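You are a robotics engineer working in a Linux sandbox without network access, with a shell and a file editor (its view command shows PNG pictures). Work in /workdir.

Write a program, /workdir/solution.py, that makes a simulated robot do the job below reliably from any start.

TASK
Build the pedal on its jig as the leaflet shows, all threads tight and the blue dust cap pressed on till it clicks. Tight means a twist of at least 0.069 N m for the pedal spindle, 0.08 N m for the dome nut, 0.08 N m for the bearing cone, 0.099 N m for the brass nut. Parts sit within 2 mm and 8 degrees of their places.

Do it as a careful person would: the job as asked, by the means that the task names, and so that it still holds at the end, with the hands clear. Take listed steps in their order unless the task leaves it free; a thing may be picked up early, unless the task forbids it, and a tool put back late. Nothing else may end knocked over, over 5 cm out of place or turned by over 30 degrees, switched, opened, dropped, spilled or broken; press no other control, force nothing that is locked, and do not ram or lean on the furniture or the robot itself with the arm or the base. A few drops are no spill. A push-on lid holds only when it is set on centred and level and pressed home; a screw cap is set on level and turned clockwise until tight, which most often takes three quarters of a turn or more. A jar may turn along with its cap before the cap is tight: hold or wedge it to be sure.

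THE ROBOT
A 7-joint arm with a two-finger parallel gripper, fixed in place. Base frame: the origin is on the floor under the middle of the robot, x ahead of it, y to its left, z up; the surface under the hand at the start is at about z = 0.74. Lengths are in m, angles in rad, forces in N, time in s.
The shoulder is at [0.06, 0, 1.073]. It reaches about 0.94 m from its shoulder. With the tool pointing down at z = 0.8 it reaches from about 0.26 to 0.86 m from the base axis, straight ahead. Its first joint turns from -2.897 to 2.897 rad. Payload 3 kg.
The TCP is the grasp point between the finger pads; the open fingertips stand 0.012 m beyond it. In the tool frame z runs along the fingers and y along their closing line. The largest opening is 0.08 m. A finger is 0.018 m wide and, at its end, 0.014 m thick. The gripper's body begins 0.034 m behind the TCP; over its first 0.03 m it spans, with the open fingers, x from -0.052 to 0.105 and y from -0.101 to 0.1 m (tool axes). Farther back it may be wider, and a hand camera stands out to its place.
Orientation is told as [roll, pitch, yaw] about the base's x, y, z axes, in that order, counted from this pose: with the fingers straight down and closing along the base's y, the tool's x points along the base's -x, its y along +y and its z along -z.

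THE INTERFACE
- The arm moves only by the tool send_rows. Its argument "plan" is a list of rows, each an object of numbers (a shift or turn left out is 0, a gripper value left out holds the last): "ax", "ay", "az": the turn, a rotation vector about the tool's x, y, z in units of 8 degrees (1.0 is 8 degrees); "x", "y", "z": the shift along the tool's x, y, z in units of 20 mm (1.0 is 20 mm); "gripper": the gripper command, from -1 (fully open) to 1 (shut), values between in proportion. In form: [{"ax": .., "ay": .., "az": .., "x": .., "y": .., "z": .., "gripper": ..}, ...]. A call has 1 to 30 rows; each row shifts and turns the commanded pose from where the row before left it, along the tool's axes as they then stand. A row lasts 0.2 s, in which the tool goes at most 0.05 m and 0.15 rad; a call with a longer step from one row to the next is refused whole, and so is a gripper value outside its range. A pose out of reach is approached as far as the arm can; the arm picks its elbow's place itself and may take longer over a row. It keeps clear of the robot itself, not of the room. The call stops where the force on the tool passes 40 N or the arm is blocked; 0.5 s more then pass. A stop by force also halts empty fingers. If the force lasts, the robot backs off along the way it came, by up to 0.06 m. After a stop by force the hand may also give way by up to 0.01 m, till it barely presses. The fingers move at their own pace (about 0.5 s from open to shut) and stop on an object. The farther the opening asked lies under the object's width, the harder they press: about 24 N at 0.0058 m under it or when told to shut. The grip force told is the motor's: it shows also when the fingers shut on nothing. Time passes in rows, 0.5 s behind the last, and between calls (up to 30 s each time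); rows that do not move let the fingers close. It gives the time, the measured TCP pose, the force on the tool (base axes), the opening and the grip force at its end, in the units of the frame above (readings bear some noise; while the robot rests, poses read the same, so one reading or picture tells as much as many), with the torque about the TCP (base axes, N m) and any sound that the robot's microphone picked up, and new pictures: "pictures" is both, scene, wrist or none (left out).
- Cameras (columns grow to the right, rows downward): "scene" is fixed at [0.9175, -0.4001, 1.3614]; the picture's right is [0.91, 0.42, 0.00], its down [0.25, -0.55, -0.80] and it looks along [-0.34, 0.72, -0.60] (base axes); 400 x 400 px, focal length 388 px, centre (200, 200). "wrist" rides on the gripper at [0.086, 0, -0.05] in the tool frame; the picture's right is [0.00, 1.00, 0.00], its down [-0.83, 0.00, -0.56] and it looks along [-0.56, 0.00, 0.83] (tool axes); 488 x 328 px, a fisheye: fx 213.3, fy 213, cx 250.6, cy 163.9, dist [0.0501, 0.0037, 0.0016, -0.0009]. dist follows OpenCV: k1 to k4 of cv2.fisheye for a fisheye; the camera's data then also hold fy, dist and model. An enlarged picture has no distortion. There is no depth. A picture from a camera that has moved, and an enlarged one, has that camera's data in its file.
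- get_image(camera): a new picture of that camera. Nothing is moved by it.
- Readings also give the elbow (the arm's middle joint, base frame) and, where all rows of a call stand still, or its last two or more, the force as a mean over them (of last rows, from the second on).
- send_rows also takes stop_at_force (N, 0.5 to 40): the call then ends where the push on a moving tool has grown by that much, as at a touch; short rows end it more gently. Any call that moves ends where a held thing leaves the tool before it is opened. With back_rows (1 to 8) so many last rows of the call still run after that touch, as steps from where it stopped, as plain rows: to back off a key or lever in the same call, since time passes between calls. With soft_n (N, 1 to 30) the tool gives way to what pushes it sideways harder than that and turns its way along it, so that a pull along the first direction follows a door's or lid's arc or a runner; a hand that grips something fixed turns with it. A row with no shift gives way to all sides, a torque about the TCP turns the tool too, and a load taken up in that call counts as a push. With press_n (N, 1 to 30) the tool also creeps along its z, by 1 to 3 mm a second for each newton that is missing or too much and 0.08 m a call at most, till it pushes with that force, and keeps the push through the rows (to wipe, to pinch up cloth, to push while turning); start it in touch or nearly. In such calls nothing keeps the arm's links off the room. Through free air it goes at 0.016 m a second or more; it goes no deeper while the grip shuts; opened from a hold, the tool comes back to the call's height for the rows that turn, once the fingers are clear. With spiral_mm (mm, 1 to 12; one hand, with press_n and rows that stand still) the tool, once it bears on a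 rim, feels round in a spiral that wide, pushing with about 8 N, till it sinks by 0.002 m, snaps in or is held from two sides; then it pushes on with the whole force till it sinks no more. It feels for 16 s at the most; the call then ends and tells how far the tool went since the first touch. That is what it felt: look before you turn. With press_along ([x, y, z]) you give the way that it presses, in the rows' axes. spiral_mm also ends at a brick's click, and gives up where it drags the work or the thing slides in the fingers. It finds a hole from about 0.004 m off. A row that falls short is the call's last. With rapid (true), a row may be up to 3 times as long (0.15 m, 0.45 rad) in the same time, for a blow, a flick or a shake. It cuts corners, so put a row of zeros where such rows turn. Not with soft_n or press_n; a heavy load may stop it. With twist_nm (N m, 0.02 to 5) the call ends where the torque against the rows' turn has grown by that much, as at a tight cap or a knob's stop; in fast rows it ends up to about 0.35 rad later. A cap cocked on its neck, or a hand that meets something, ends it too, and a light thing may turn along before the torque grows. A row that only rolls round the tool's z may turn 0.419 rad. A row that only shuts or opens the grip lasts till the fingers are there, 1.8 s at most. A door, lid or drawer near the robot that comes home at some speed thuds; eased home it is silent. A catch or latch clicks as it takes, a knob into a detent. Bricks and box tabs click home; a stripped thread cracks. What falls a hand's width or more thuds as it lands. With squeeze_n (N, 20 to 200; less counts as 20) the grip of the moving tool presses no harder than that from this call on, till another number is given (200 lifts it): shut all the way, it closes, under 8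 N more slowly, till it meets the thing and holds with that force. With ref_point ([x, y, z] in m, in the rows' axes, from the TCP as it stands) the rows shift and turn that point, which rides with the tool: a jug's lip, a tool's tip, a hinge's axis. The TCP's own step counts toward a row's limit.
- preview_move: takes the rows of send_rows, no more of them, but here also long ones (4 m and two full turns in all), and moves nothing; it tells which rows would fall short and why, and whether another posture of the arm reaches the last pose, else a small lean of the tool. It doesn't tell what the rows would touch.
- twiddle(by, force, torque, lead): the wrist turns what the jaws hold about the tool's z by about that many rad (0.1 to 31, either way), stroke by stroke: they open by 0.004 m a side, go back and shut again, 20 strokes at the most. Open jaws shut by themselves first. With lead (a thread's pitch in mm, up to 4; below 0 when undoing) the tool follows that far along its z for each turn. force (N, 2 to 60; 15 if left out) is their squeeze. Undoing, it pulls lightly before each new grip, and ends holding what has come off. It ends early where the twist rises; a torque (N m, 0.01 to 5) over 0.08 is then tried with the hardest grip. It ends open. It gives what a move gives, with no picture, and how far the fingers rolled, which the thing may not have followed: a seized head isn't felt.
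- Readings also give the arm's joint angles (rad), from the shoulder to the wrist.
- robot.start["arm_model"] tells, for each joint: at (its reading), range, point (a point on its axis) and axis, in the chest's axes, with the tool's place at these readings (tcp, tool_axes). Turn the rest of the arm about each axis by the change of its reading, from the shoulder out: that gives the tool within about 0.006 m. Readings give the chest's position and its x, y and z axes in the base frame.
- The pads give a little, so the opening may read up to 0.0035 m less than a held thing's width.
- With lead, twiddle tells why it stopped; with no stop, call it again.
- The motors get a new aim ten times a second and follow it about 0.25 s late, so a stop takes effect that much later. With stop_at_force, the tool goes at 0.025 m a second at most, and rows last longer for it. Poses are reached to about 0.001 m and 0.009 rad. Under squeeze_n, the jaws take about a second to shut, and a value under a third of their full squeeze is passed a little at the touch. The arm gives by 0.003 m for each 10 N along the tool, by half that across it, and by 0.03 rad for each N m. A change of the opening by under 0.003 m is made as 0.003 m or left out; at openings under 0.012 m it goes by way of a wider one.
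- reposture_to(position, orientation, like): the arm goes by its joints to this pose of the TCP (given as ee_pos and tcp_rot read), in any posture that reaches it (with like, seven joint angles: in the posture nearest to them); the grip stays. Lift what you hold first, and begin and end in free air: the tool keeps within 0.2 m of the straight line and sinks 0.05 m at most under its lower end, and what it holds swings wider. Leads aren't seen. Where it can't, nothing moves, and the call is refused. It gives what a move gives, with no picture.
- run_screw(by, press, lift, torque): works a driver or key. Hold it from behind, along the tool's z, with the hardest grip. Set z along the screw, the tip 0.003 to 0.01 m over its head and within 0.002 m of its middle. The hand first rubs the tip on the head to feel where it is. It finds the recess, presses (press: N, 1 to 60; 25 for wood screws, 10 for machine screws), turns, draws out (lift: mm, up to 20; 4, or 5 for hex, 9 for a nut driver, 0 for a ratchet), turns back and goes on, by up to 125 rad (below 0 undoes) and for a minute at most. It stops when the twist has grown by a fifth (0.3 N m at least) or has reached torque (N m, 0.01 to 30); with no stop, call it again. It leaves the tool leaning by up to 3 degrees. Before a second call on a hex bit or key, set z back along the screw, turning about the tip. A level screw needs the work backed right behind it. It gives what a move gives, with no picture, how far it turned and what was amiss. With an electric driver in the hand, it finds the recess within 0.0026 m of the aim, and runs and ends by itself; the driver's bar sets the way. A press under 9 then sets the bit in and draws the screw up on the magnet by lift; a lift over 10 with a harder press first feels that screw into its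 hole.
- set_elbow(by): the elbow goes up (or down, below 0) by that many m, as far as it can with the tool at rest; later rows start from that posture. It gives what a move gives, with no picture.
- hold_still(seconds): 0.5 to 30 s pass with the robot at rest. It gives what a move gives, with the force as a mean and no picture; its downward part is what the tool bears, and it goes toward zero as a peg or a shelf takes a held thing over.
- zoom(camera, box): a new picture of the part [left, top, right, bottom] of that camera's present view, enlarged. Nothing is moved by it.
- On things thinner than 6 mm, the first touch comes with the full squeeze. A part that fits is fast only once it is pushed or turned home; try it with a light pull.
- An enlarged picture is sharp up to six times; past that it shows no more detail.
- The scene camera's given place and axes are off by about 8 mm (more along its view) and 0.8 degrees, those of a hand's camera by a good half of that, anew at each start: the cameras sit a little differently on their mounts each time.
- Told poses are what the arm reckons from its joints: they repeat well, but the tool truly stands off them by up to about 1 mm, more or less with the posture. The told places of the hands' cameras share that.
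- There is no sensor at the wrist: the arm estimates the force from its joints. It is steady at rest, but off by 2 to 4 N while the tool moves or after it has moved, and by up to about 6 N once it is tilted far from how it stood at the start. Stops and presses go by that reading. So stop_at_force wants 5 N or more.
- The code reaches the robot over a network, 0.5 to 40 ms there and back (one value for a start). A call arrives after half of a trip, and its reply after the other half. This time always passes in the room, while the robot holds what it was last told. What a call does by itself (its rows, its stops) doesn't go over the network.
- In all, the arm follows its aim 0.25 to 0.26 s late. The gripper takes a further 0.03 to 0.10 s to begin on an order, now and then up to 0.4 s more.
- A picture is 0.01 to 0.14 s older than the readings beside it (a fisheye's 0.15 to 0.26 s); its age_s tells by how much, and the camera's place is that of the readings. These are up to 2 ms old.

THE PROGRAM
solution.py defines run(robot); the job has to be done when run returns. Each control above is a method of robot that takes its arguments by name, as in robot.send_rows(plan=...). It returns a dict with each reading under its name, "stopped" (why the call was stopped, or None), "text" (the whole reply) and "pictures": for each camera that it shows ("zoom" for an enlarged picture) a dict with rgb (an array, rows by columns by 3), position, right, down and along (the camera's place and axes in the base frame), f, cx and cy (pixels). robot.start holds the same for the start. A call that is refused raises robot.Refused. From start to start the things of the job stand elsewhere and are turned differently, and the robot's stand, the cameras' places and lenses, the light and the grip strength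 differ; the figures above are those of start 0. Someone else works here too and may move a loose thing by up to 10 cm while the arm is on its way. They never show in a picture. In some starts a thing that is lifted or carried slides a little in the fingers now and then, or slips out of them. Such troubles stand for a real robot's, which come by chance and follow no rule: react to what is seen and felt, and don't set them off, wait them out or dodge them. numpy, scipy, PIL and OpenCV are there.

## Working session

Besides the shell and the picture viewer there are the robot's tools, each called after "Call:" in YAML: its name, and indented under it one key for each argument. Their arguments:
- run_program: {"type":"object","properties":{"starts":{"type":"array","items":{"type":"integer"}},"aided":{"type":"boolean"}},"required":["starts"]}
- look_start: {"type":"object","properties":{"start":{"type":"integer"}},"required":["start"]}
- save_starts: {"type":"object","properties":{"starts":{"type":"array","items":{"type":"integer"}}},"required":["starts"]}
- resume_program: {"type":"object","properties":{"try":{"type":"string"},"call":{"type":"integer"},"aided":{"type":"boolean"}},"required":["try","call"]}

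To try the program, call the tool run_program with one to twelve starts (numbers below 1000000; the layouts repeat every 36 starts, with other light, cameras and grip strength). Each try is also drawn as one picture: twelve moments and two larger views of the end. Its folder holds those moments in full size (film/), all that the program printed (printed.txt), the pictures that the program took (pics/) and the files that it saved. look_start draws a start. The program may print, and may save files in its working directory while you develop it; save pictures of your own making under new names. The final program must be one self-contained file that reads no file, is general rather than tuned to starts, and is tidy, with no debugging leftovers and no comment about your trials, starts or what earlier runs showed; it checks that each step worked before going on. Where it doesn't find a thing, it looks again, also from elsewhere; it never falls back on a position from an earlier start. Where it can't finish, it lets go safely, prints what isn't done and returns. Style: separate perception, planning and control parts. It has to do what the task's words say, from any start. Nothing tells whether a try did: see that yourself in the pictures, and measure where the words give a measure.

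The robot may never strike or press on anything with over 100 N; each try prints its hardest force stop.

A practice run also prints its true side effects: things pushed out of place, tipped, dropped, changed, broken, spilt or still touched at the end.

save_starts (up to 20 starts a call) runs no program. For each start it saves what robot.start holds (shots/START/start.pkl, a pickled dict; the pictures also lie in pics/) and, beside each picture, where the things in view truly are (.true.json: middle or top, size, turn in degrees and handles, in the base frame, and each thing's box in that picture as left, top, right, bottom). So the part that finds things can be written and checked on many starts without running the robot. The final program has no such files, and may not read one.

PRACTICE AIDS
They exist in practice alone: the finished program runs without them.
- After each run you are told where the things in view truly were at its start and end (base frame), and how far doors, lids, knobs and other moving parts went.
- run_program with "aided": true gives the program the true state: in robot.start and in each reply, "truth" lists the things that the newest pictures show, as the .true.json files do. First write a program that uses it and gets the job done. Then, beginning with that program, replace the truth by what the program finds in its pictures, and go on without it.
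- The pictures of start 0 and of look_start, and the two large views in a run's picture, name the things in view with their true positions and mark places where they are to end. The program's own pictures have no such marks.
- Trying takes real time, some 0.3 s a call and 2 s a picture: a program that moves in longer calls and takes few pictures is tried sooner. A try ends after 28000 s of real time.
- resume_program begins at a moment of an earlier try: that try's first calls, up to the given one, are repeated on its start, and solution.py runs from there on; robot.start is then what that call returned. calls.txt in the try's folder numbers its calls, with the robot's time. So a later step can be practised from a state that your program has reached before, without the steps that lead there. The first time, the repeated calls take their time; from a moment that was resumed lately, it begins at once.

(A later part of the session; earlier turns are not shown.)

Call:
run_program:
  starts: [360,361,362,364,366,367,369,371,374,378,380,384]

```text
start 360: the program ran to its end; ended at 1759 s after 953 calls; force stops 0; side effects: none; picture: runs/053_start360/film.png
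truly, at the start (base frame, m): red seal ring middle [0.394, 0.386, 0.766], turned -51.0 degrees; ball cage middle [0.432, 0.339, 0.764], turned -51.0 degrees; ball cage middle [0.47, 0.292, 0.764], turned -51.0 degrees; rod plate middle [0.611, 0.206, 0.783], turned 101.0 degrees; pedal barrel middle [0.594, 0.418, 0.785], turned -51.0 degrees; rubber block middle [0.733, 0.054, 0.785], turned -12.0 degrees; amber reflector middle [0.759, 0.177, 0.779], turned -45.0 degrees; rubber block middle [0.68, 0.284, 0.785], turned 104.0 degrees; amber reflector middle [0.8, 0.136, 0.779], turned -45.0 degrees; cup plate middle [0.473, 0.372, 0.767], turned -51.0 degrees; cone washer middle [0.758, 0.093, 0.763], turned -45.0 degrees; pedal spindle middle [0.541, 0.484, 0.816], turned -51.0 degrees; dome nut middle [0.869, 0.043, 0.746], turned 23.0 degrees; bearing cone middle [0.717, 0.134, 0.766], turned -45.0 degrees; brass nut middle [0.799, 0.052, 0.763], turned -45.0 degrees; blue dust cap middle [0.737, 0.265, 0.754], turned 114.0 degrees
truly, at the end (base frame, m): rod plate middle [0.647, 0.279, 0.843], turned 135.0 degrees; pedal barrel middle [0.647, 0.279, 0.842], turned -12.0 degrees; rubber block middle [0.624, 0.302, 0.842], turned 135.0 degrees; amber reflector middle [0.678, 0.248, 0.846], turned -46.0 degrees; rubber block middle [0.671, 0.256, 0.842], turned -46.0 degrees; cup plate middle [0.647, 0.279, 0.88], turned -46.0 degrees; dome nut middle [0.668, 0.258, 0.886], turned -174.0 degrees; dome nut middle [0.626, 0.3, 0.886], turned 52.0 degrees; blue dust cap middle [0.648, 0.279, 0.894], turned 138.0 degrees; steel parts board middle [0.505, 0.398, 0.754], turned -51.0 degrees; pedal leaflet middle [0.871, 0.457, 0.873], turned -35.0 degrees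; rubber parts board middle [0.786, 0.122, 0.753], turned -45.0 degrees
The pedal is built.

start 361: the program ran to its end; ended at 1578 s after 864 calls; force stops 0; side effects: none; picture: runs/053_start361/film.png
truly, at the start (base frame, m): red seal ring middle [0.406, 0.461, 0.766], turned -42.0 degrees; ball cage middle [0.45, 0.421, 0.764], turned -42.0 degrees; ball cage middle [0.495, 0.38, 0.764], turned -42.0 degrees; rod plate middle [0.366, 0.552, 0.783], turned -155.0 degrees; pedal barrel middle [0.598, 0.524, 0.785], turned -42.0 degrees; rubber block middle [0.52, 0.22, 0.775], turned -30.0 degrees; amber reflector middle [0.741, 0.274, 0.779], turned -45.0 degrees; rubber block middle [0.542, 0.31, 0.754], turned 45.0 degrees; amber reflector middle [0.782, 0.233, 0.779], turned -45.0 degrees; cup plate middle [0.485, 0.459, 0.767], turned -42.0 degrees; cone washer middle [0.739, 0.191, 0.763], turned -45.0 degrees; pedal spindle middle [0.535, 0.581, 0.816], turned -42.0 degrees; dome nut middle [0.808, 0.252, 0.756], turned -102.0 degrees; bearing cone middle [0.698, 0.232, 0.766], turned -45.0 degrees; brass nut middle [0.78, 0.149, 0.763], turned -45.0 degrees; blue dust cap middle [0.662, 0.085, 0.754], turned -29.0 degrees
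truly, at the end (base frame, m): rod plate middle [0.647, 0.35, 0.843], turned 134.0 degrees; pedal barrel middle [0.647, 0.35, 0.842], turned -3.0 degrees; rubber block middle [0.671, 0.326, 0.842], turned -46.0 degrees; amber reflector middle [0.677, 0.319, 0.846], turned -46.0 degrees; rubber block middle [0.624, 0.373, 0.842], turned 135.0 degrees; cup plate middle [0.647, 0.35, 0.88], turned -46.0 degrees; dome nut middle [0.626, 0.371, 0.886], turned 151.0 degrees; dome nut middle [0.668, 0.328, 0.886], turned 176.0 degrees; blue dust cap middle [0.648, 0.35, 0.894], turned 47.0 degrees; steel parts board middle [0.513, 0.49, 0.754], turned -42.0 degrees; pedal leaflet middle [0.777, 0.592, 0.873], turned -40.0 degrees; rubber parts board middle [0.768, 0.219, 0.753], turned -45.0 degrees
The pedal is built.

start 362: the program ran to its end; ended at 1735 s after 954 calls; force stops 0; side effects: none; picture: runs/053_start362/film.png
truly, at the start (base frame, m): red seal ring middle [0.385, 0.413, 0.766], turned -41.0 degrees; ball cage middle [0.43, 0.373, 0.764], turned -41.0 degrees; ball cage middle [0.474, 0.333, 0.764], turned -41.0 degrees; rod plate middle [0.441, 0.602, 0.783], turned 26.0 degrees; pedal barrel middle [0.576, 0.478, 0.785], turned -41.0 degrees; rubber block middle [0.706, 0.407, 0.775], turned -168.0 degrees; amber reflector middle [0.747, 0.224, 0.779], turned -42.0 degrees; rubber block middle [0.568, 0.177, 0.775], turned -71.0 degrees; amber reflector middle [0.79, 0.185, 0.779], turned -42.0 degrees; cup plate middle [0.464, 0.412, 0.767], turned -41.0 degrees; cone washer middle [0.749, 0.14, 0.763], turned -42.0 degrees; pedal spindle middle [0.512, 0.535, 0.816], turned -41.0 degrees; bearing cone middle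 [0.707, 0.179, 0.766], turned -42.0 degrees; brass nut middle [0.792, 0.101, 0.763], turned -42.0 degrees; blue dust cap middle [0.774, 0.056, 0.764], turned -68.0 degrees; steel parts board middle [0.492, 0.443, 0.754], turned -41.0 degrees
truly, at the end (base frame, m): rod plate middle [0.647, 0.35, 0.843], turned -45.0 degrees; pedal barrel middle [0.647, 0.35, 0.842], turned 4.0 degrees; rubber block middle [0.624, 0.373, 0.842], turned 135.0 degrees; amber reflector middle [0.678, 0.32, 0.846], turned -44.0 degrees; rubber block middle [0.671, 0.327, 0.842], turned -44.0 degrees; cup plate middle [0.647, 0.35, 0.88], turned -46.0 degrees; dome nut middle [0.668, 0.329, 0.886], turned -177.0 degrees; dome nut middle [0.626, 0.371, 0.886], turned -91.0 degrees; blue dust cap middle [0.647, 0.35, 0.894], turned 20.0 degrees; steel parts board middle [0.491, 0.443, 0.754], turned -41.0 degrees; pedal leaflet middle [0.756, 0.612, 0.873], turned -37.0 degrees; rubber parts board middle [0.776, 0.169, 0.753], turned -42.0 degrees
The pedal is built.

start 364: the program ran to its end; ended at 1982 s after 1084 calls; force stops 1, the hardest at 40 N; side effects: none; picture: runs/053_start364/film.png
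truly, at the start (base frame, m): red seal ring middle [0.324, 0.487, 0.766], turned -54.0 degrees; ball cage middle [0.359, 0.438, 0.764], turned -54.0 degrees; ball cage middle [0.394, 0.39, 0.764], turned -54.0 degrees; rod plate middle [0.581, 0.458, 0.792], turned 132.0 degrees; pedal barrel middle [0.525, 0.509, 0.785], turned -54.0 degrees; rubber block middle [0.493, 0.249, 0.775], turned -96.0 degrees; amber reflector middle [0.693, 0.28, 0.779], turned -45.0 degrees; rubber block middle [0.573, 0.317, 0.775], turned -158.0 degrees; amber reflector middle [0.734, 0.239, 0.779], turned -45.0 degrees; cup plate middle [0.401, 0.469, 0.767], turned -54.0 degrees; cone washer middle [0.691, 0.196, 0.763], turned -45.0 degrees; pedal spindle middle [0.476, 0.578, 0.816], turned -54.0 degrees; dome nut middle [0.699, 0.427, 0.746], turned -173.0 degrees; bearing cone middle [0.65, 0.237, 0.766], turned -45.0 degrees; brass nut middle [0.732, 0.155, 0.763], turned -45.0 degrees; blue dust cap middle [0.647, 0.471, 0.754], turned -2.0 degrees
truly, at the end (base frame, m): rod plate middle [0.612, 0.385, 0.843], turned 135.0 degrees; pedal barrel middle [0.612, 0.385, 0.842], turned -12.0 degrees; rubber block middle [0.636, 0.361, 0.842], turned -44.0 degrees; amber reflector middle [0.642, 0.354, 0.846], turned -44.0 degrees; rubber block middle [0.588, 0.409, 0.842], turned 135.0 degrees; cup plate middle [0.612, 0.385, 0.88], turned -46.0 degrees; dome nut middle [0.633, 0.364, 0.886], turned -57.0 degrees; dome nut middle [0.591, 0.406, 0.886], turned 169.0 degrees; blue dust cap middle [0.612, 0.385, 0.894], turned -91.0 degrees; steel parts board middle [0.436, 0.493, 0.754], turned -54.0 degrees; pedal leaflet middle [0.839, 0.523, 0.873], turned -43.0 degrees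; rubber parts board middle [0.719, 0.225, 0.753], turned -45.0 degrees
The pedal is built.

start 366: the program ran to its end; ended at 1750 s after 970 calls; force stops 1, the hardest at 40 N; side effects: none; picture: runs/053_start366/film.png
truly, at the start (base frame, m): red seal ring middle [0.335, 0.396, 0.766], turned -55.0 degrees; ball cage middle [0.369, 0.347, 0.764], turned -55.0 degrees; ball cage middle [0.404, 0.298, 0.764], turned -55.0 degrees; rod plate middle [0.604, 0.213, 0.784], turned -180.0 degrees; pedal barrel middle [0.537, 0.414, 0.785], turned -55.0 degrees; rubber block middle [0.695, 0.355, 0.775], turned 122.0 degrees; amber reflector middle [0.731, 0.194, 0.779], turned -43.0 degrees; rubber block middle [0.626, 0.12, 0.785], turned -166.0 degrees; amber reflector middle [0.773, 0.155, 0.779], turned -43.0 degrees; cup plate middle [0.412, 0.376, 0.767], turned -55.0 degrees; pedal spindle middle [0.488, 0.484, 0.816], turned -55.0 degrees; bearing cone middle [0.69, 0.15, 0.766], turned -43.0 degrees; blue dust cap middle [0.879, 0.277, 0.754], turned -108.0 degrees; steel parts board middle [0.446, 0.4, 0.754], turned -55.0 degrees; folded yellow t-shirt middle [0.265, 0.612, 0.771], turned -44.0 degrees; folded yellow t-shirt middle [0.269, 0.622, 0.75], turned -46.0 degrees
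truly, at the end (base frame, m): rod plate middle [0.647, 0.28, 0.843], turned 136.0 degrees; pedal barrel middle [0.647, 0.28, 0.842], turned -10.0 degrees; rubber block middle [0.623, 0.303, 0.842], turned 131.0 degrees; rubber block middle [0.671, 0.256, 0.842], turned -45.0 degrees; cup plate middle [0.647, 0.28, 0.88], turned -44.0 degrees; dome nut middle [0.625, 0.3, 0.886], turned -45.0 degrees; dome nut middle [0.669, 0.259, 0.886], turned -80.0 degrees; blue dust cap middle [0.648, 0.28, 0.894], turned -56.0 degrees; pedal leaflet middle [0.773, 0.52, 0.873], turned -47.0 degrees; steel parts board middle [0.446, 0.4, 0.754], turned -55.0 degrees; rubber parts board middle [0.76, 0.14, 0.753], turned -43.0 degrees
The pedal is built.

start 367: the program ran to its end; ended at 2116 s after 1052 calls; force stops 0; side effects: none; picture: runs/053_start367/film.png
truly, at the start (base frame, m): red seal ring middle [0.809, 0.336, 0.766], turned 180.0 degrees; ball cage middle [0.749, 0.336, 0.764], turned 180.0 degrees; ball cage middle [0.689, 0.337, 0.764], turned 180.0 degrees; rod plate middle [0.87, 0.178, 0.784], turned -55.0 degrees; pedal barrel middle [0.709, 0.161, 0.785], turned 180.0 degrees; rubber block middle [0.493, 0.371, 0.775], turned -127.0 degrees; amber reflector middle [0.416, 0.245, 0.779], turned -179.0 degrees; rubber block middle [0.382, -0.015, 0.775], turned -64.0 degrees; amber reflector middle [0.358, 0.244, 0.779], turned -179.0 degrees; cup plate middle [0.749, 0.284, 0.767], turned 180.0 degrees; cone washer middle [0.357, 0.304, 0.763], turned -179.0 degrees; pedal spindle middle [0.794, 0.16, 0.816], turned 180.0 degrees; dome nut middle [0.518, 0.25, 0.756], turned -70.0 degrees; dome nut middle [0.276, 0.224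, 0.756], turned -61.0 degrees; bearing cone middle [0.415, 0.305, 0.766], turned -179.0 degrees; brass nut middle [0.299, 0.303, 0.763], turned -179.0 degrees
truly, at the end (base frame, m): rod plate middle [0.54, 0.245, 0.843], turned 1.0 degrees; pedal barrel middle [0.54, 0.245, 0.842], turned 151.0 degrees; rubber block middle [0.573, 0.245, 0.842], turned 0.0 degrees; rubber block middle [0.506, 0.245, 0.842], turned -179.0 degrees; amber reflector middle [0.583, 0.245, 0.846], turned -178.0 degrees; cup plate middle [0.54, 0.245, 0.88], turned 180.0 degrees; dome nut middle [0.51, 0.245, 0.886], turned -70.0 degrees; dome nut middle [0.57, 0.245, 0.886], turned 77.0 degrees; blue dust cap middle [0.54, 0.245, 0.894], turned -163.0 degrees; pedal leaflet middle [0.644, 0.004, 0.873], turned -180.0 degrees; steel parts board middle [0.749, 0.242, 0.754], turned 180.0 degrees; rubber parts board middle [0.357, 0.264, 0.753], turned -179.0 degrees
The pedal is built.

start 369: the program ran to its end; ended at 1614 s after 933 calls; force stops 1, the hardest at 40 N; side effects: none; picture: runs/053_start369/film.png
truly, at the start (base frame, m): red seal ring middle [0.286, 0.471, 0.766], turned -54.0 degrees; ball cage middle [0.321, 0.423, 0.764], turned -54.0 degrees; ball cage middle [0.357, 0.374, 0.764], turned -54.0 degrees; rod plate middle [0.411, 0.489, 0.8], turned -54.0 degrees; pedal barrel middle [0.487, 0.495, 0.785], turned -54.0 degrees; rubber block middle [0.476, 0.266, 0.775], turned -22.0 degrees; amber reflector middle [0.655, 0.248, 0.779], turned -47.0 degrees; rubber block middle [0.507, 0.14, 0.753], turned -49.0 degrees; amber reflector middle [0.694, 0.206, 0.779], turned -47.0 degrees; cup plate middle [0.363, 0.453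, 0.767], turned -54.0 degrees; cone washer middle [0.651, 0.164, 0.763], turned -47.0 degrees; pedal spindle middle [0.436, 0.563, 0.816], turned -54.0 degrees; dome nut middle [0.462, 0.337, 0.746], turned 36.0 degrees; dome nut middle [0.589, 0.418, 0.746], turned -115.0 degrees; bearing cone middle [0.611, 0.206, 0.766], turned -47.0 degrees; brass nut middle [0.691, 0.122, 0.763], turned -47.0 degrees
truly, at the end (base frame, m): rod plate middle [0.577, 0.35, 0.843], turned -46.0 degrees; pedal barrel middle [0.577, 0.35, 0.842], turned -11.0 degrees; rubber block middle [0.553, 0.374, 0.842], turned 135.0 degrees; amber reflector middle [0.606, 0.32, 0.846], turned -47.0 degrees; rubber block middle [0.6, 0.327, 0.842], turned -47.0 degrees; cup plate middle [0.577, 0.35, 0.88], turned -47.0 degrees; dome nut middle [0.597, 0.329, 0.886], turned -135.0 degrees; dome nut middle [0.556, 0.372, 0.886], turned -64.0 degrees; blue dust cap middle [0.577, 0.35, 0.894], turned -88.0 degrees; steel parts board middle [0.397, 0.478, 0.754], turned -54.0 degrees; pedal leaflet middle [0.74, 0.586, 0.873], turned -40.0 degrees; rubber parts board middle [0.68, 0.192, 0.753], turned -46.0 degrees
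The pedal is built.

start 371: the program ran to its end; ended at 1784 s after 951 calls; force stops 0; side effects: none; picture: runs/053_start371/film.png
truly, at the start (base frame, m): red seal ring middle [0.343, 0.413, 0.766], turned -45.0 degrees; ball cage middle [0.385, 0.37, 0.764], turned -45.0 degrees; ball cage middle [0.428, 0.328, 0.764], turned -45.0 degrees; rod plate middle [0.272, 0.395, 0.783], turned -38.0 degrees; pedal barrel middle [0.538, 0.467, 0.785], turned -45.0 degrees; rubber block middle [0.502, 0.232, 0.775], turned 88.0 degrees; amber reflector middle [0.701, 0.238, 0.779], turned -40.0 degrees; rubber block middle [0.692, -0.004, 0.775], turned 50.0 degrees; amber reflector middle [0.746, 0.201, 0.779], turned -40.0 degrees; cup plate middle [0.422, 0.407, 0.767], turned -45.0 degrees; cone washer middle [0.707, 0.155, 0.763], turned -40.0 degrees; pedal spindle middle [0.478, 0.527, 0.816], turned -45.0 degrees; dome nut middle [0.546, 0.129, 0.746], turned 11.0 degrees; dome nut middle [0.605, 0.248, 0.746], turned 91.0 degrees; bearing cone middle [0.663, 0.192, 0.766], turned -40.0 degrees; blue dust cap middle [0.721, 0.332, 0.759], turned -13.0 degrees
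truly, at the end (base frame, m): rod plate middle [0.612, 0.315, 0.843], turned -45.0 degrees; pedal barrel middle [0.612, 0.315, 0.842], turned -1.0 degrees; rubber block middle [0.588, 0.338, 0.842], turned 135.0 degrees; rubber block middle [0.635, 0.292, 0.842], turned -43.0 degrees; amber reflector middle [0.581, 0.345, 0.846], turned -45.0 degrees; cup plate middle [0.612, 0.315, 0.88], turned -46.0 degrees; dome nut middle [0.591, 0.336, 0.886], turned -64.0 degrees; dome nut middle [0.633, 0.294, 0.886], turned 120.0 degrees; blue dust cap middle [0.612, 0.315, 0.894], turned -54.0 degrees; steel parts board middle [0.452, 0.437, 0.754], turned -45.0 degrees; pedal leaflet middle [0.761, 0.56, 0.873], turned -40.0 degrees; rubber parts board middle [0.733, 0.186, 0.753], turned -40.0 degrees
The pedal is built.

start 374: the program ran to its end; ended at 1620 s after 944 calls; force stops 0; side effects: none; picture: runs/053_start374/film.png
truly, at the start (base frame, m): red seal ring middle [0.378, 0.442, 0.766], turned -75.0 degrees; ball cage middle [0.394, 0.384, 0.764], turned -75.0 degrees; ball cage middle [0.409, 0.326, 0.764], turned -75.0 degrees; rod plate middle [0.516, 0.544, 0.783], turned -139.0 degrees; pedal barrel middle [0.574, 0.39, 0.785], turned -75.0 degrees; rubber block middle [0.692, 0.375, 0.775], turned -21.0 degrees; amber reflector middle [0.729, 0.197, 0.779], turned -45.0 degrees; rubber block middle [0.726, -0.061, 0.775], turned -59.0 degrees; amber reflector middle [0.77, 0.156, 0.779], turned -45.0 degrees; cup plate middle [0.444, 0.397, 0.767], turned -75.0 degrees; cone washer middle [0.728, 0.113, 0.763], turned -45.0 degrees; pedal spindle middle [0.552, 0.472, 0.816], turned -75.0 degrees; dome nut middle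 [0.918, 0.182, 0.746], turned -104.0 degrees; bearing cone middle [0.687, 0.154, 0.766], turned -45.0 degrees; brass nut middle [0.769, 0.072, 0.763], turned -45.0 degrees; blue dust cap middle [0.605, 0.245, 0.754], turned -3.0 degrees
truly, at the end (base frame, m): red seal ring middle [0.522, 0.207, 0.742], turned -53.0 degrees; ball cage middle [0.394, 0.384, 0.764], turned -75.0 degrees; ball cage middle [0.409, 0.325, 0.764], turned -75.0 degrees; rod plate middle [0.516, 0.544, 0.783], turned -139.0 degrees; pedal barrel middle [0.574, 0.39, 0.785], turned -75.0 degrees; rubber block middle [0.294, 0.404, 0.775], turned -60.0 degrees; amber reflector middle [0.729, 0.197, 0.779], turned -45.0 degrees; rubber block middle [0.726, -0.061, 0.775], turned -59.0 degrees; amber reflector middle [0.77, 0.156, 0.779], turned -45.0 degrees; cup plate middle [0.444, 0.397, 0.767], turned -75.0 degrees; cone washer middle [0.728, 0.113, 0.763], turned -45.0 degrees; pedal spindle middle [0.647, 0.279, 0.839], turned 34.0 degrees; dome nut middle [0.565, 0.141, 0.746], turned 87.0 degrees; dome nut middle [0.577, 0.18, 0.746], turned -161.0 degrees; bearing cone middle [0.687, 0.154, 0.766], turned -45.0 degrees; brass nut middle [0.769, 0.072, 0.763], turned -45.0 degrees
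Stopped: the seal did not go on.
Not done: seal, cage, rod plate, barrel, block, block, reflector, reflector, cup plate, dome nut, dome nut, cage, cone, washer, brass nut, cap.

start 378: the program ran to its end; ended at 1569 s after 870 calls; force stops 0; side effects: none; picture: runs/053_start378/film.png
truly, at the start (base frame, m): red seal ring middle [0.5, 0.079, 0.766], turned -101.0 degrees; ball cage middle [0.488, 0.02, 0.764], turned -101.0 degrees; ball cage middle [0.477, -0.039, 0.764], turned -101.0 degrees; rod plate middle [0.727, -0.2, 0.783], turned -110.0 degrees; pedal barrel middle [0.654, -0.053, 0.785], turned -101.0 degrees; rubber block middle [0.502, -0.166, 0.775], turned 145.0 degrees; amber reflector middle [0.681, -0.332, 0.779], turned -94.0 degrees; rubber block middle [0.495, -0.475, 0.775], turned 102.0 degrees; amber reflector middle [0.677, -0.39, 0.779], turned -94.0 degrees; cup plate middle [0.54, 0.01, 0.767], turned -101.0 degrees; cone washer middle [0.617, -0.386, 0.763], turned -94.0 degrees; pedal spindle middle [0.67, 0.031, 0.816], turned -101.0 degrees; dome nut middle [0.51, -0.282, 0.746], turned -31.0 degrees; bearing cone middle [0.621, -0.328, 0.766], turned -94.0 degrees; brass nut middle [0.613, -0.444, 0.763], turned -94.0 degrees; blue dust cap middle [0.465, -0.352, 0.754], turned 31.0 degrees
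truly, at the end (base frame, m): rod plate middle [0.655, -0.21, 0.843], turned -89.0 degrees; pedal barrel middle [0.656, -0.21, 0.842], turned -71.0 degrees; rubber block middle [0.655, -0.176, 0.842], turned 90.0 degrees; rubber block middle [0.656, -0.243, 0.842], turned -89.0 degrees; amber reflector middle [0.655, -0.166, 0.846], turned -90.0 degrees; cup plate middle [0.656, -0.21, 0.88], turned -90.0 degrees; dome nut middle [0.656, -0.24, 0.886], turned -156.0 degrees; dome nut middle [0.655, -0.18, 0.886], turned 109.0 degrees; blue dust cap middle [0.656, -0.21, 0.894], turned 108.0 degrees; steel parts board middle [0.581, 0.002, 0.754], turned -101.0 degrees; pedal leaflet middle [0.944, -0.209, 0.873], turned -94.0 degrees; rubber parts board middle [0.657, -0.388, 0.753], turned -94.0 degrees
The pedal is built.

start 380: the program ran to its end; ended at 1716 s after 922 calls; force stops 0; side effects: none; picture: runs/053_start380/film.png
truly, at the start (base frame, m): red seal ring middle [0.353, 0.315, 0.766], turned -48.0 degrees; ball cage middle [0.393, 0.271, 0.764], turned -48.0 degrees; ball cage middle [0.434, 0.227, 0.764], turned -48.0 degrees; rod plate middle [0.572, 0.153, 0.783], turned 104.0 degrees; pedal barrel middle [0.55, 0.36, 0.785], turned -48.0 degrees; rubber block middle [0.527, 0.074, 0.775], turned -88.0 degrees; amber reflector middle [0.746, 0.103, 0.779], turned -39.0 degrees; rubber block middle [0.684, -0.084, 0.754], turned -81.0 degrees; amber reflector middle [0.791, 0.066, 0.779], turned -39.0 degrees; cup plate middle [0.432, 0.306, 0.767], turned -48.0 degrees; cone washer middle [0.754, 0.02, 0.763], turned -39.0 degrees; pedal spindle middle [0.493, 0.423, 0.816], turned -48.0 degrees; dome nut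 middle [0.651, -0.035, 0.746], turned 73.0 degrees; dome nut middle [0.884, 0.059, 0.756], turned -154.0 degrees; bearing cone middle [0.708, 0.056, 0.766], turned -39.0 degrees; brass nut middle [0.799, -0.017, 0.763], turned -39.0 degrees
truly, at the end (base frame, m): rod plate middle [0.647, 0.209, 0.843], turned 134.0 degrees; pedal barrel middle [0.647, 0.209, 0.842], turned 25.0 degrees; rubber block middle [0.671, 0.185, 0.842], turned -46.0 degrees; amber reflector middle [0.677, 0.178, 0.846], turned -46.0 degrees; rubber block middle [0.624, 0.232, 0.842], turned 135.0 degrees; cup plate middle [0.648, 0.209, 0.88], turned -47.0 degrees; dome nut middle [0.668, 0.187, 0.886], turned -57.0 degrees; dome nut middle [0.627, 0.23, 0.886], turned 172.0 degrees; blue dust cap middle [0.648, 0.209, 0.894], turned -107.0 degrees; steel parts board middle [0.463, 0.334, 0.754], turned -48.0 degrees; pedal leaflet middle [0.805, 0.436, 0.873], turned -44.0 degrees; rubber parts board middle [0.779, 0.051, 0.753], turned -39.0 degrees
The pedal is built.

start 384: the program ran to its end; ended at 1719 s after 951 calls; force stops 0; side effects: none; picture: runs/053_start384/film.png
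truly, at the start (base frame, m): red seal ring middle [0.379, 0.437, 0.766], turned -49.0 degrees; rod plate middle [0.344, 0.563, 0.783], turned -56.0 degrees; pedal barrel middle [0.578, 0.477, 0.785], turned -49.0 degrees; rubber block middle [0.607, 0.252, 0.753], turned -29.0 degrees; amber reflector middle [0.721, 0.259, 0.779], turned -36.0 degrees; rubber block middle [0.925, 0.202, 0.754], turned 73.0 degrees; amber reflector middle [0.768, 0.224, 0.779], turned -36.0 degrees; cup plate middle [0.458, 0.426, 0.767], turned -49.0 degrees; pedal spindle middle [0.522, 0.541, 0.816], turned -49.0 degrees; bearing cone middle [0.685, 0.21, 0.766], turned -36.0 degrees; brass nut middle [0.779, 0.142, 0.763], turned -36.0 degrees; blue dust cap middle [0.574, 0.159, 0.754], turned -134.0 degrees
truly, at the end (base frame, m): rod plate middle [0.647, 0.35, 0.843], turned -46.0 degrees; pedal barrel middle [0.647, 0.35, 0.842], turned -10.0 degrees; rubber block middle [0.624, 0.374, 0.842], turned 135.0 degrees; amber reflector middle [0.677, 0.32, 0.846], turned -44.0 degrees; rubber block middle [0.67, 0.327, 0.842], turned -45.0 degrees; cup plate middle [0.647, 0.35, 0.88], turned -47.0 degrees; dome nut middle [0.626, 0.372, 0.886], turned 47.0 degrees; dome nut middle [0.668, 0.329, 0.886], turned 11.0 degrees; blue dust cap middle [0.647, 0.35, 0.894], turned -59.0 degrees; pedal leaflet middle [0.765, 0.57, 0.873], turned -51.0 degrees; steel parts board middle [0.49, 0.453, 0.754], turned -49.0 degrees; rubber parts board middle [0.756, 0.208, 0.753], turned -36.0 degrees
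The pedal is built.
```

```bash
cd /workdir/runs/053_start374; cat printed.txt; ls; ls pics | wc -l; wc -l calls.txt; head -c 1500 calls.txt; echo; tail -n 30 calls.txt | cut -c1-220
```

```text
Stopped: the seal did not go on.
Not done: seal, cage, rod plate, barrel, block, block, reflector, reflector, cup plate, dome nut, dome nut, cage, cone, washer, brass nut, cap.
calls.txt
film
film.png
pics
printed.txt
solution.py
654
944 calls.txt
1 0.0 s get_image
2 2.3 s send_rows
3 3.3 s hold_still
4 3.3 s get_image
5 3.3 s zoom
6 5.6 s send_rows
7 6.6 s hold_still
8 6.6 s get_image
9 6.7 s zoom
10 6.8 s zoom
11 6.9 s zoom
12 7.0 s zoom
13 9.0 s send_rows
14 10.0 s hold_still
15 10.0 s get_image
16 10.0 s zoom
17 10.2 s zoom
18 10.3 s zoom
19 10.4 s zoom
20 10.4 s zoom
21 10.5 s zoom
22 12.7 s send_rows
23 13.7 s hold_still
24 13.7 s get_image
25 13.7 s zoom
26 13.8 s zoom
27 13.8 s zoom
28 13.9 s zoom
29 19.4 s send_rows
30 19.4 s zoom
31 20.3 s send_rows
32 20.3 s zoom
33 20.3 s zoom
34 21.2 s send_rows
35 21.2 s zoom
36 21.2 s zoom
37 23.7 s send_rows
38 24.7 s hold_still
39 24.7 s zoom
40 27.3 s send_rows
41 28.3 s hold_still
42 28.3 s zoom
43 30.2 s send_rows
44 31.2 s hold_still
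45 31.2 s zoom
46 34.6 s send_rows
47 35.6 s hold_still
48 35.6 s zoom
49 37.7 s send_rows
50 38.7 s hold_still
51 38.7 s zoom
52 40.8 s send_rows
53 41.8 s hold_still
54 41.8 s zoom
55 73.5 s send_rows
56 74.5 s hold_still
57 74.5 s zoom
58 84.3 s send_rows
59 85.3 s hold_still
60 85.3 s zoom
61 86.3 s send_rows
62 87.3 s hold_still
63 88.0 s send_rows
64 89.0 s hold_still
65 89.7 s send_rows
66 91.8 s send_rows
67 92.8 s hold_still
68 93.7 s send_rows
69 95.0 s send_rows
70 98.8 s send_rows
71 99.8 s hold_still
72 99.8 s zoom
73 100.9 s send_rows
74 101.9 s hold_still
75 104.2 s send_rows
76 105.1 s send_rows
77 106.4 s send_rows
78 108.2 s send_rows
79 109.2 s hold_still
80 109.2 s zoom
81 114.0 s send_rows
82 115.0 s hold_still
83 
915 1581.7 s send_rows
916 1582.7 s hold_still
917 1583.4 s send_rows
918 1584.4 s hold_still
919 1586.1 s send_rows
920 1587.1 s hold_still
921 1588.0 s send_rows
922 1589.1 s send_rows
923 1593.7 s send_rows
924 1594.7 s hold_still
925 1594.7 s zoom
926 1594.7 s zoom
927 1596.5 s send_rows
928 1597.5 s hold_still
929 1598.2 s send_rows
930 1599.3 s hold_still
931 1603.6 s send_rows
932 1604.5 s send_rows
933 1606.0 s send_rows
934 1607.5 s send_rows
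935 1608.5 s hold_still
936 1608.5 s zoom
937 1610.8 s send_rows
938 1611.8 s hold_still
939 1611.9 s zoom
940 1615.0 s send_rows
941 1616.0 s hold_still
942 1616.0 s zoom
943 1617.7 s send_rows
944 1620.4 s send_rows
```

View /workdir/runs/053_start374/film.png

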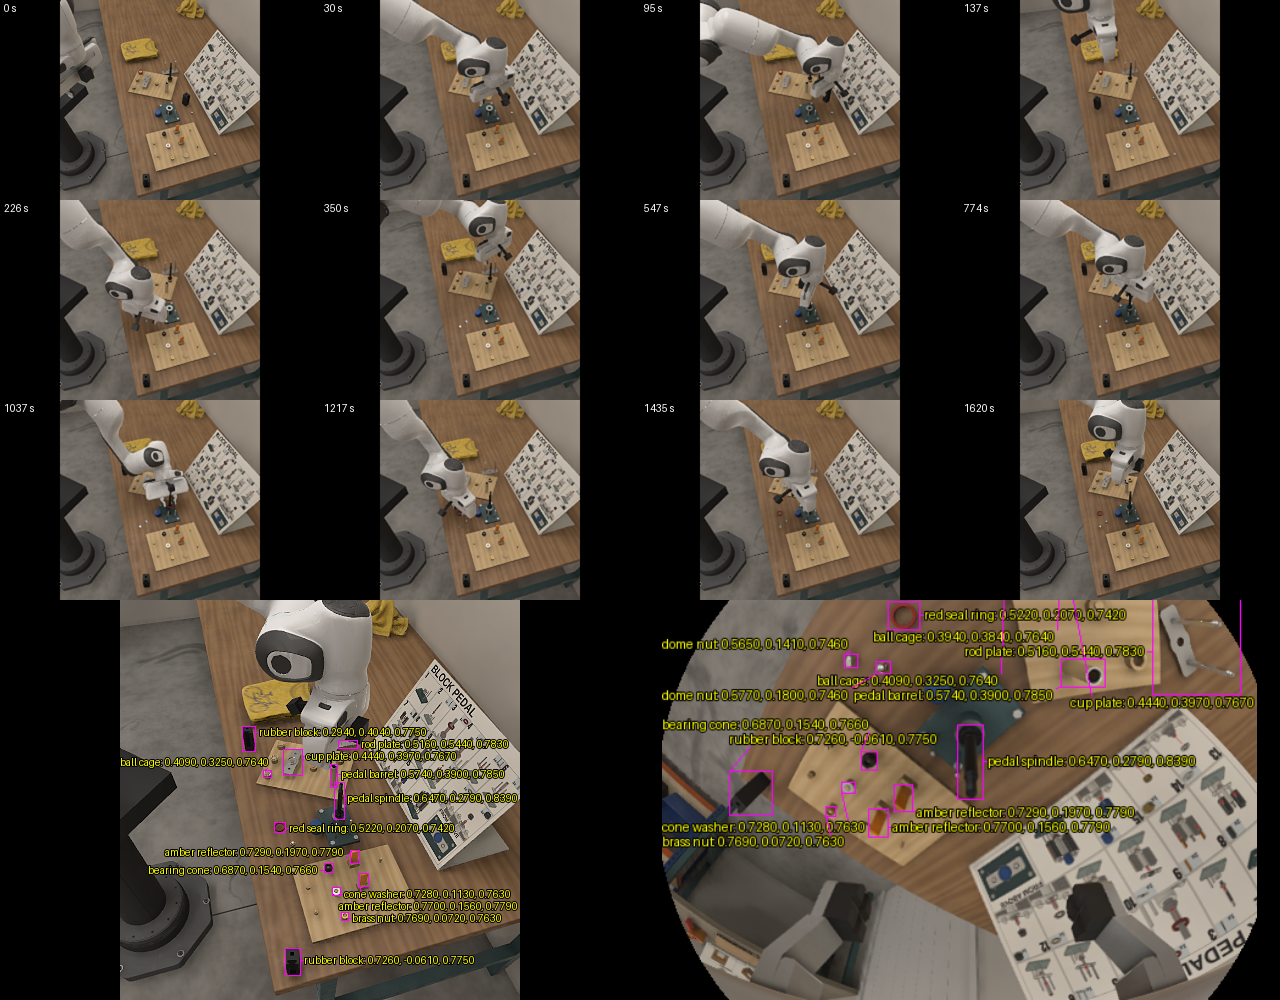

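```bash
cd /workdir; wc -l src/*.py; cat src/66_build.py; cat dev/mk.sh; cat dev/mont.py
```

```text
   115 src/00_geometry.py
   182 src/10_shape.py
   151 src/12_models.py
   119 src/14_kinds.py
    63 src/16_steps.py
   168 src/20_world.py
   176 src/30_view.py
   252 src/32_fit.py
   148 src/34_search.py
   178 src/36_bench.py
   109 src/38_close.py
   110 src/40_kin.py
   147 src/42_space.py
   513 src/44_grasp.py
   144 src/60_arm.py
   107 src/62_hand.py
   207 src/64_scout.py
   339 src/66_build.py
  3228 total


# Shifts (mm, ahead of the camera and to its left) with which a part is tried on its mate.
TRIES = ((0, 0), (0, 0), (1, 0), (-1, 0), (0, 1), (0, -1), (2, 0), (-2, 0))
SEATED = 1.5    # mm above its seat up to which a part counts as home
PROBE = 3.5     # mm by which a part that could tip the pedal is put in before another look


class Builder:
    """Works through the steps of the leaflet."""

    def __init__(self, robot):
        self.refused = robot.Refused
        self.world, self.arm = World(), Arm(robot)
        self.planner = Planner(self.world, self.arm.kinematics)
        self.hand = Hand(self.arm, self.planner)
        self.scout = Scout(robot, self.hand)

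    def build(self):
        self.persist(self.scout.first_survey, 4)
        with contextlib.suppress(Trouble, self.refused):
            self.persist(self.prepare, 8)
        for step in STEPS:
            self.persist(functools.partial(self.perform, step), 8)
        for step in STEPS:
            if step.part == 'block':
                self.persist(functools.partial(self.square, step), 3)

    def persist(self, task, attempts):
        """Tries a task until it goes through, freeing the hand after each failure."""
        for attempt in range(attempts):
            try:
                if attempt or self.hand.part:
                    self.free_hand()
                return task()
            except (Trouble, self.refused):
                if attempt == attempts - 1:
                    raise

    def free_hand(self):
        """Puts down what the hand carries, or lets go of what it was turning."""
        if self.hand.part:
            self.set_down()
        else:
            self.arm.grip(min(self.arm.opening + 4 * MM, 0.08))

    def prepare(self):
        """Moves the parts that would be hard to take, or in the way, once the pedal grows."""
        self.scout.account()
        for _ in range(3):
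            if not [part for part in self.planner.awkward() if self.clear_away(part)]:
                return

    def find(self, part):
        """Near views of a part. If its place is unknown, it is sought all over the bench and last at its peg."""
        if part.pose is None:
            self.scout.survey()
        part.pose = part.pose or self.world.peg(part)
        return self.scout.look_at(part)

    def clear_away(self, part):
        """Brings a part to a roomy spot and turns it as upright as can be; gives whether it could be moved."""
        moves = 0
        for _ in range(6):
            views = self.find(part)
            if moves and part.uprightness(part.pose) > 0.9:
                break
            plan = self.planner.transfer(part)
            if plan is None:
                other = self.planner.obstacle(part)
                if not (self.clear_away(other) if other else self.sweep(part) or self.drag(part)):
                    break
            elif moves and part.uprightness(plan.place.tool @ plan.grip.hold) < part.uprightness(part.pose) + 0.3:
                break
            else:
                self.take(part, plan, views)
                self.set_down(plan.place)
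                moves += 1
        return moves > 0

    def take(self, part, plan, views):
        stop, part.pose = plan.pick, plan.pose
        eye = (stop.tool.shifted(stop.rise * Z) @ CAMERA_MOUNT).p
        if all(unit(eye - part.centre) @ unit(view.pose.p - part.centre) > 0.9 for view in views):
            views = views + [self.scout.visit(part.pose(part.shape.core[:20]), [eye])]
        self.hand.hover(stop, stop.opening)
        self.scout.confirm(part, views)
        self.hand.take(part, plan.grip, part.pose @ plan.pose.inv() @ stop.tool, stop.tool.p[2] + stop.rise)

    def set_down(self, stop=None):
        """Leaves the held part at the stop; failing that, on its peg or on a bare spot."""
        hand, part = self.hand, self.hand.part
        for attempt in range(6):
            stop = stop or self.planner.refuge(part, hand.grip, hand.peg if attempt < 4 else None)
            if stop is None:
                break
            goal, top = stop.tool @ hand.grip.hold, stop.tool.p[2] + stop.rise
            hand.hover(stop)
            leeway = max(2.5 * MM, 0.15 * (part.shape.high - part.shape.low)[2])
            if not self.scout.review_hold() and (hand.bring(goal, stop.rise, 8, leeway) or attempt == 5):
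                hand.release(stop.opening)
                part.pose = self.world.toppled(part)
                return hand.rise(max(top, part.pose(part.shape.hull)[:, 2].max() + 0.022))
            hand.rise(top)
            stop = None
        raise Trouble(f'there is no place to put the {part.name} down')

    def sweep(self, part):
        """Pushes a small part out of a corner with a reflector, and puts that back; gives whether there was a way."""
        arm, hand = self.arm, self.hand
        paddle = next((p for p in self.world.loose() if p.name == 'reflector' and self.world.on_peg(p)), None)
        if paddle is None or part.shape.radius > 0.016 or self.planner.transfer(part, self.world.loose(), skews=()):
            return False
        views = self.find(paddle)
        plan = self.planner.sweep(part, paddle)
        if plan is None:
            return False
        self.take(paddle, plan, views)
        stop = plan.place
        hand.hover(stop)
        self.planner.failures.append(stop.tool)
        if not self.scout.review_hold() and hand.bring(stop.tool @ plan.grip.hold, stop.rise, 7):
            push, start = stop.onward[-1].p - stop.tool.p, arm.pose.p
            hand.check(arm.shift(push, 4 * MM, stop_at_force=7), may_touch=True)
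            part.pose = part.pose.shifted(arm.pose.p - start - BLADE_GAP * unit(push))
            part.pose = self.world.settled(part, part.pose) or part.pose
            hand.check(arm.shift(-BLADE_GAP * unit(push)))
        hand.rise(stop.tool.p[2] + stop.rise)
        self.set_down()
        return True

    def drag(self, part):
        """Draws a part out of a corner under the shut fingertips; gives whether there was a way."""
        arm, hand, stop = self.arm, self.hand, self.planner.drag(part)
        if stop is None:
            return False
        hand.hover(stop, 0)
        self.planner.failures.append(stop.tool)
        hand.check(arm.align(stop.tool.shifted(stop.rise * Z), TIPS * Z))
        if hand.lower(stop.tool.p[2] - 6 * MM, 6, 0.8 * MM) < 9 * MM:
            pull, start, down = stop.onward[-1].p - stop.tool.p, arm.pose.p, (-Z @ arm.pose.R).tolist()
            hand.check(arm.shift(pull, 3 * MM, press_n=8, press_along=down), may_touch=True)
            part.pose = part.pose.shifted(arm.pose.p - start)
            part.pose = self.world.settled(part, part.pose) or part.pose
        hand.rise(stop.tool.p[2] + stop.rise)
        return True

    def perform(self, step):
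        world, part = self.world, self.world.part_for(step)
        if part.pose is None:
            self.scout.inspect(part, step, step.seat)
        self.scout.account()
        if not world.in_line(part, step, step.release + 1 if step.thread or step.snaps else step.seat + SEATED):
            self.place(part, *self.fetch(part, step))
        if step.thread:
            self.screw(part, step)
        if step.snaps:
            self.press(part, step)
        if not world.in_line(part, step, step.seat + SEATED):
            raise Trouble(f'the {part.name} is not in its seat')
        world.built.append(part)

    def fetch(self, part, step):
        """Takes a part in a grip that suits its step. Gives the way of doing the step and the plan for it."""
        planner, limit = self.planner, EASY
        for attempt in range(4):
            views = self.find(part)
            plan = step.better and planner.fitting(part, step.better)
            way, plan = (step.better, plan) if plan else (step, planner.fitting(part, step, limit))
            other = None if plan else planner.obstacle(part, step)
            if plan is None and other is None and self.world.on_peg(part):
                plan = planner.fitting(part, step)
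            if plan is None and not self.clear_away(other or part):
                plan = planner.fitting(part, step, UTMOST)
            if plan:
                self.take(part, plan, views)
                return way, plan
            limit = UTMOST if attempt > 1 or part.kind.slender else HARD if attempt or not other else EASY
        raise Trouble(f'there is no way to take the {part.name}')

    def place(self, part, step, plan):
        """Puts the held part onto its mate, gives it the first turn if it has a thread, and lets go."""
        arm, hand, world, thread = self.arm, self.hand, self.world, step.thread
        stop = self.insert(part, step, plan.place, plan.grip)
        stopped = None
        if thread:
            axis, start, sweep = (arm.aim @ hand.grip.hold).p, arm.aim, stop.tool.gap(stop.onward[-1])[1]
            sinking = -thread.pitch * MM * sweep / (2 * math.pi) * Z
            turns = [start.turned(-s * sweep * Z, axis).shifted(s * sinking) for s in steps(sweep, 0.13)]
            stopped = arm.run(turns[1:], squeeze_n=20)
        hand.release(stop.opening)
        expected = thread.bites - thread.pitch / 3 if thread else world.height(part.pose) if step.snaps else step.seat
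        part.pose = world.seat(step, expected)
        hand.rise(stop.tool.p[2] + min(stop.rise, 0.04))
        self.scout.inspect(part, step, expected)
        if stopped or not world.in_line(part, step, step.release + 1):
            raise Trouble(f'the {part.name} did not go on')

    def insert(self, part, step, stop, grip):
        """Lines the held part up over its mate and lowers it as far as the stop; gives the stop that it used."""
        hand, world = self.hand, self.world
        depth, tries = world.seat(step, step.entry).inv() @ stop.tool @ grip.hold, list(TRIES)
        for _ in range(len(TRIES) + 4):
            hand.hover(stop)
            slid, shown, entry = self.scout.review_entry(step)
            world.move_mate(step, entry)
            if slid:
                stop = self.planner.install(self.planner.space(), part, hand.grip, step)
                if stop is None:
                    break
                depth = world.seat(step, step.entry).inv() @ stop.tool @ hand.grip.hold
                continue
            yaw, (ahead, left) = facing(self.arm.pose), tries.pop(0)
            shift = (ahead * along(yaw) + left * along(yaw + math.pi / 2)) * (0.6 if step.deepest else 1) * MM
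            if self.slide_on(step, (entry @ depth).shifted(shift), shown):
                return stop
            hand.rise(stop.tool.p[2] + stop.rise)
            if not tries:
                break
        raise Trouble(f'the {part.name} does not go onto its place')

    def slide_on(self, step, target, shown):
        """Takes the held part from just over its mate straight down to the target; gives whether it went on."""
        arm, hand, world, hold = self.arm, self.hand, self.world, self.hand.grip.hold
        tool, sunk = target @ hold.inv(), (step.entry - world.height(target)) * MM
        hand.check(arm.align(tool.shifted((sunk + 3 * MM) * Z), hold.p, fine=bool(step.deepest)))
        if step.lean and hand.lower(tool.p[2] + 8 * MM, 13) < 2 * MM:
            foot = world.jig.pose.p - target.p
            hand.check(arm.align(tool.shifted([*foot[:2], 8 * MM]), hold.p))
        if step.deepest and (hand.lower(tool.p[2] + sunk - PROBE * MM, 8) > 1.2 * MM or self.tipped(step, shown)):
            return False
        if step.thread:
            hand.lower(tool.p[2] - 2.5 * MM, 7, 2 * MM)
        else:
            hand.lower(tool.p[2] + (0 if step.lean else 0.5) * MM, 13, 2.5 * MM)
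        return world.height(arm.pose @ hold) < step.release + 1

    def tipped(self, step, shown):
        """Whether the held part has pushed its mate over instead of going in."""
        _, still_shown, entry = self.scout.review_entry(step, entered=True)
        return still_shown < 0.7 * shown or entry.gap(self.world.seat(step, step.entry))[0] > 2.5 * MM

    def screw(self, part, step):
        """Runs a part down its thread in quick strokes, and tightens it with strokes that feel the twist."""
        arm, hand, world, thread = self.arm, self.hand, self.world, step.thread
        stop = self.planner.screwing(self.planner.space([part]), step)
        if stop is None:
            raise Trouble(f'there is no room to turn the {part.name}')
        height, advance = world.height(part.pose), thread.pitch / 3

        def start():
            return stop.tool.shifted((thread.level(height) - thread.level(step.seat)) * MM * Z)

        above = Pose(part.pose(part.shape.high[2] * Z) + (TIPS + 6 * MM) * Z, stop.tool.R)
        hand.travel(above, stop.joints, stop.opening)
        hand.check(arm.align(above, TIPS * Z))
        stop.tool = Pose([*arm.aim.p[:2], stop.tool.p[2]], stop.tool.R)
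        if hand.lower(start().p[2], 10) > 2.5 * MM:
            raise Trouble(f'the fingers do not pass the {part.name}')
        while (strokes := min(9, int((height - step.seat - 0.9) / advance))) > 0:
            before = height
            for _ in range(strokes):
                hand.stroke((thread.level(height) - thread.level(height - advance)) * MM, stop.opening)
                height -= advance
            view = self.scout.picture(part.pose(part.shape.hull), 0.012)
            score, part.pose = self.scout.locate(part, step, [view], height)
            if score < LIKELY or strokes > 3 and world.height(part.pose) > (before + height) / 2 + 0.3:
                hand.rise(above.p[2])
                self.scout.inspect(part, step, height)
                if part.pose and world.height(part.pose) > thread.bites:
                    self.place(part, *self.fetch(part, step))
                raise Trouble(f'the {part.name} does not run down its thread')
            height = min(world.height(part.pose), before - advance)
            hand.check(arm.move(start()))
        for _ in range(14):
            if arm.twiddle(by=SWEEP, lead=thread.pitch, torque=thread.torque, force=15):
                hand.rise(above.p[2])
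                return self.scout.inspect(part, step, step.seat)
            height = max(height - advance, step.seat)
            hand.check(arm.move(start(), turn=0.14, openings=[(0, stop.opening)]))
        hand.rise(above.p[2])
        raise Trouble(f'the {part.name} does not get tight')

    def press(self, part, step):
        """Presses a part home with the shut fingertips."""
        arm, hand = self.arm, self.hand
        stop = self.planner.pressing(self.planner.space([part]), step)
        if stop is None:
            raise Trouble(f'there is no room to press the {part.name}')
        hand.hover(stop, 0)
        hand.check(arm.align(stop.tool.shifted(stop.rise * Z), TIPS * Z))
        for force in (28, 36):
            if not self.snapped():
                hand.lower(stop.tool.p[2] - 0.014, force, 1.5 * MM)
                hand.rise(stop.tool.p[2] + stop.rise)
        self.scout.inspect(part, step, step.seat)
        if not self.snapped():
            raise Trouble(f'the {part.name} did not click')

    def snapped(self):
        return any('snap' in sound or 'click' in sound for sound in self.arm.sounds)

    def square(self, step):
        """Pinches a block lightly across its treads, since it has play on its rod and turning the nuts shakes it."""
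        arm, hand, part = self.arm, self.hand, self.world.built[STEPS.index(step)]
        stop = self.planner.squaring(self.planner.space(), step)
        if stop is None:
            raise Trouble(f'there is no room to set the {part.name} square')
        hand.hover(stop, stop.opening)
        hand.check(arm.align(stop.tool.shifted(stop.rise * Z), TIPS * Z))
        if hand.lower(stop.tool.p[2], 10) < 1.5 * MM:
            arm.grip(0, squeeze_n=20)
        pinched = hand.holds(part, part.kind.pinches[0][1] * MM)
        arm.grip(stop.opening)
        hand.rise(stop.tool.p[2] + stop.rise)
        if not pinched:
            raise Trouble(f'the {part.name} could not be set square')

    def withdraw(self):
        """Ends with the hand empty, open and well above the bench."""
        hand = self.hand
        with contextlib.suppress(Trouble, self.refused):
            self.persist(self.free_hand, 3)
        if hand.part:
            with contextlib.suppress(Trouble):
                hand.lower(self.world.level, 6, 2.5 * MM)
                hand.release(hand.grip.width + 6 * MM)
        hand.rise(max(self.arm.pose.p[2], self.world.level + 0.26))


def run(robot):
    builder = Builder(robot)
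    for task in (builder.build, builder.withdraw):
        try:
            task()
        except Exception as trouble:    # whatever it is, the hand is still to be freed
            print(f'Stopped: {trouble}.')
    left = [step.part for step in STEPS[len(builder.world.built):]]
    print(f'Not done: {", ".join(left)}.' if left else 'The pedal is built.')
#!/bin/bash
# usage: mk.sh 'python line' -> dev solution.py (src + tracing)
cd /workdir
( cat src/*.py; echo; echo "import os,pickle,time,json"; echo "np.set_printoptions(precision=3,suppress=True,linewidth=200)"; sed -n '4,6p' dev/x.py; echo 'N=[0]; T0=time.time(); cv2.setNumThreads(1)'; cat dev/trace.py; echo "$1" ) > solution.py
python3 -m py_compile solution.py && python3 -m pyflakes solution.py 2>/dev/null | head
import sys,glob
from PIL import Image, ImageDraw
def mont(files,out='/workdir/m.png',cols=4,size=488):
    n=len(files); cols=min(cols,n); rows=(n+cols-1)//cols
    ims=[Image.open(f).convert('RGB') if isinstance(f,str) else Image.fromarray(f) for f in files]
    h=max(int(size*i.height/i.width) for i in ims)
    W=Image.new('RGB',(cols*size,rows*h))
    for i,(im,f) in enumerate(zip(ims,files)):
        im=im.resize((size,int(size*im.height/im.width)),Image.LANCZOS)
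        ImageDraw.Draw(im).text((3,3),f.split('/')[-1] if isinstance(f,str) else str(i),fill=(255,255,0))
        W.paste(im,((i%cols)*size,(i//cols)*h))
    W.save(out)
if __name__=='__main__':
    cols,size=int(sys.argv[1]),int(sys.argv[2]); mont(sys.argv[3:],cols=cols,size=size)
```

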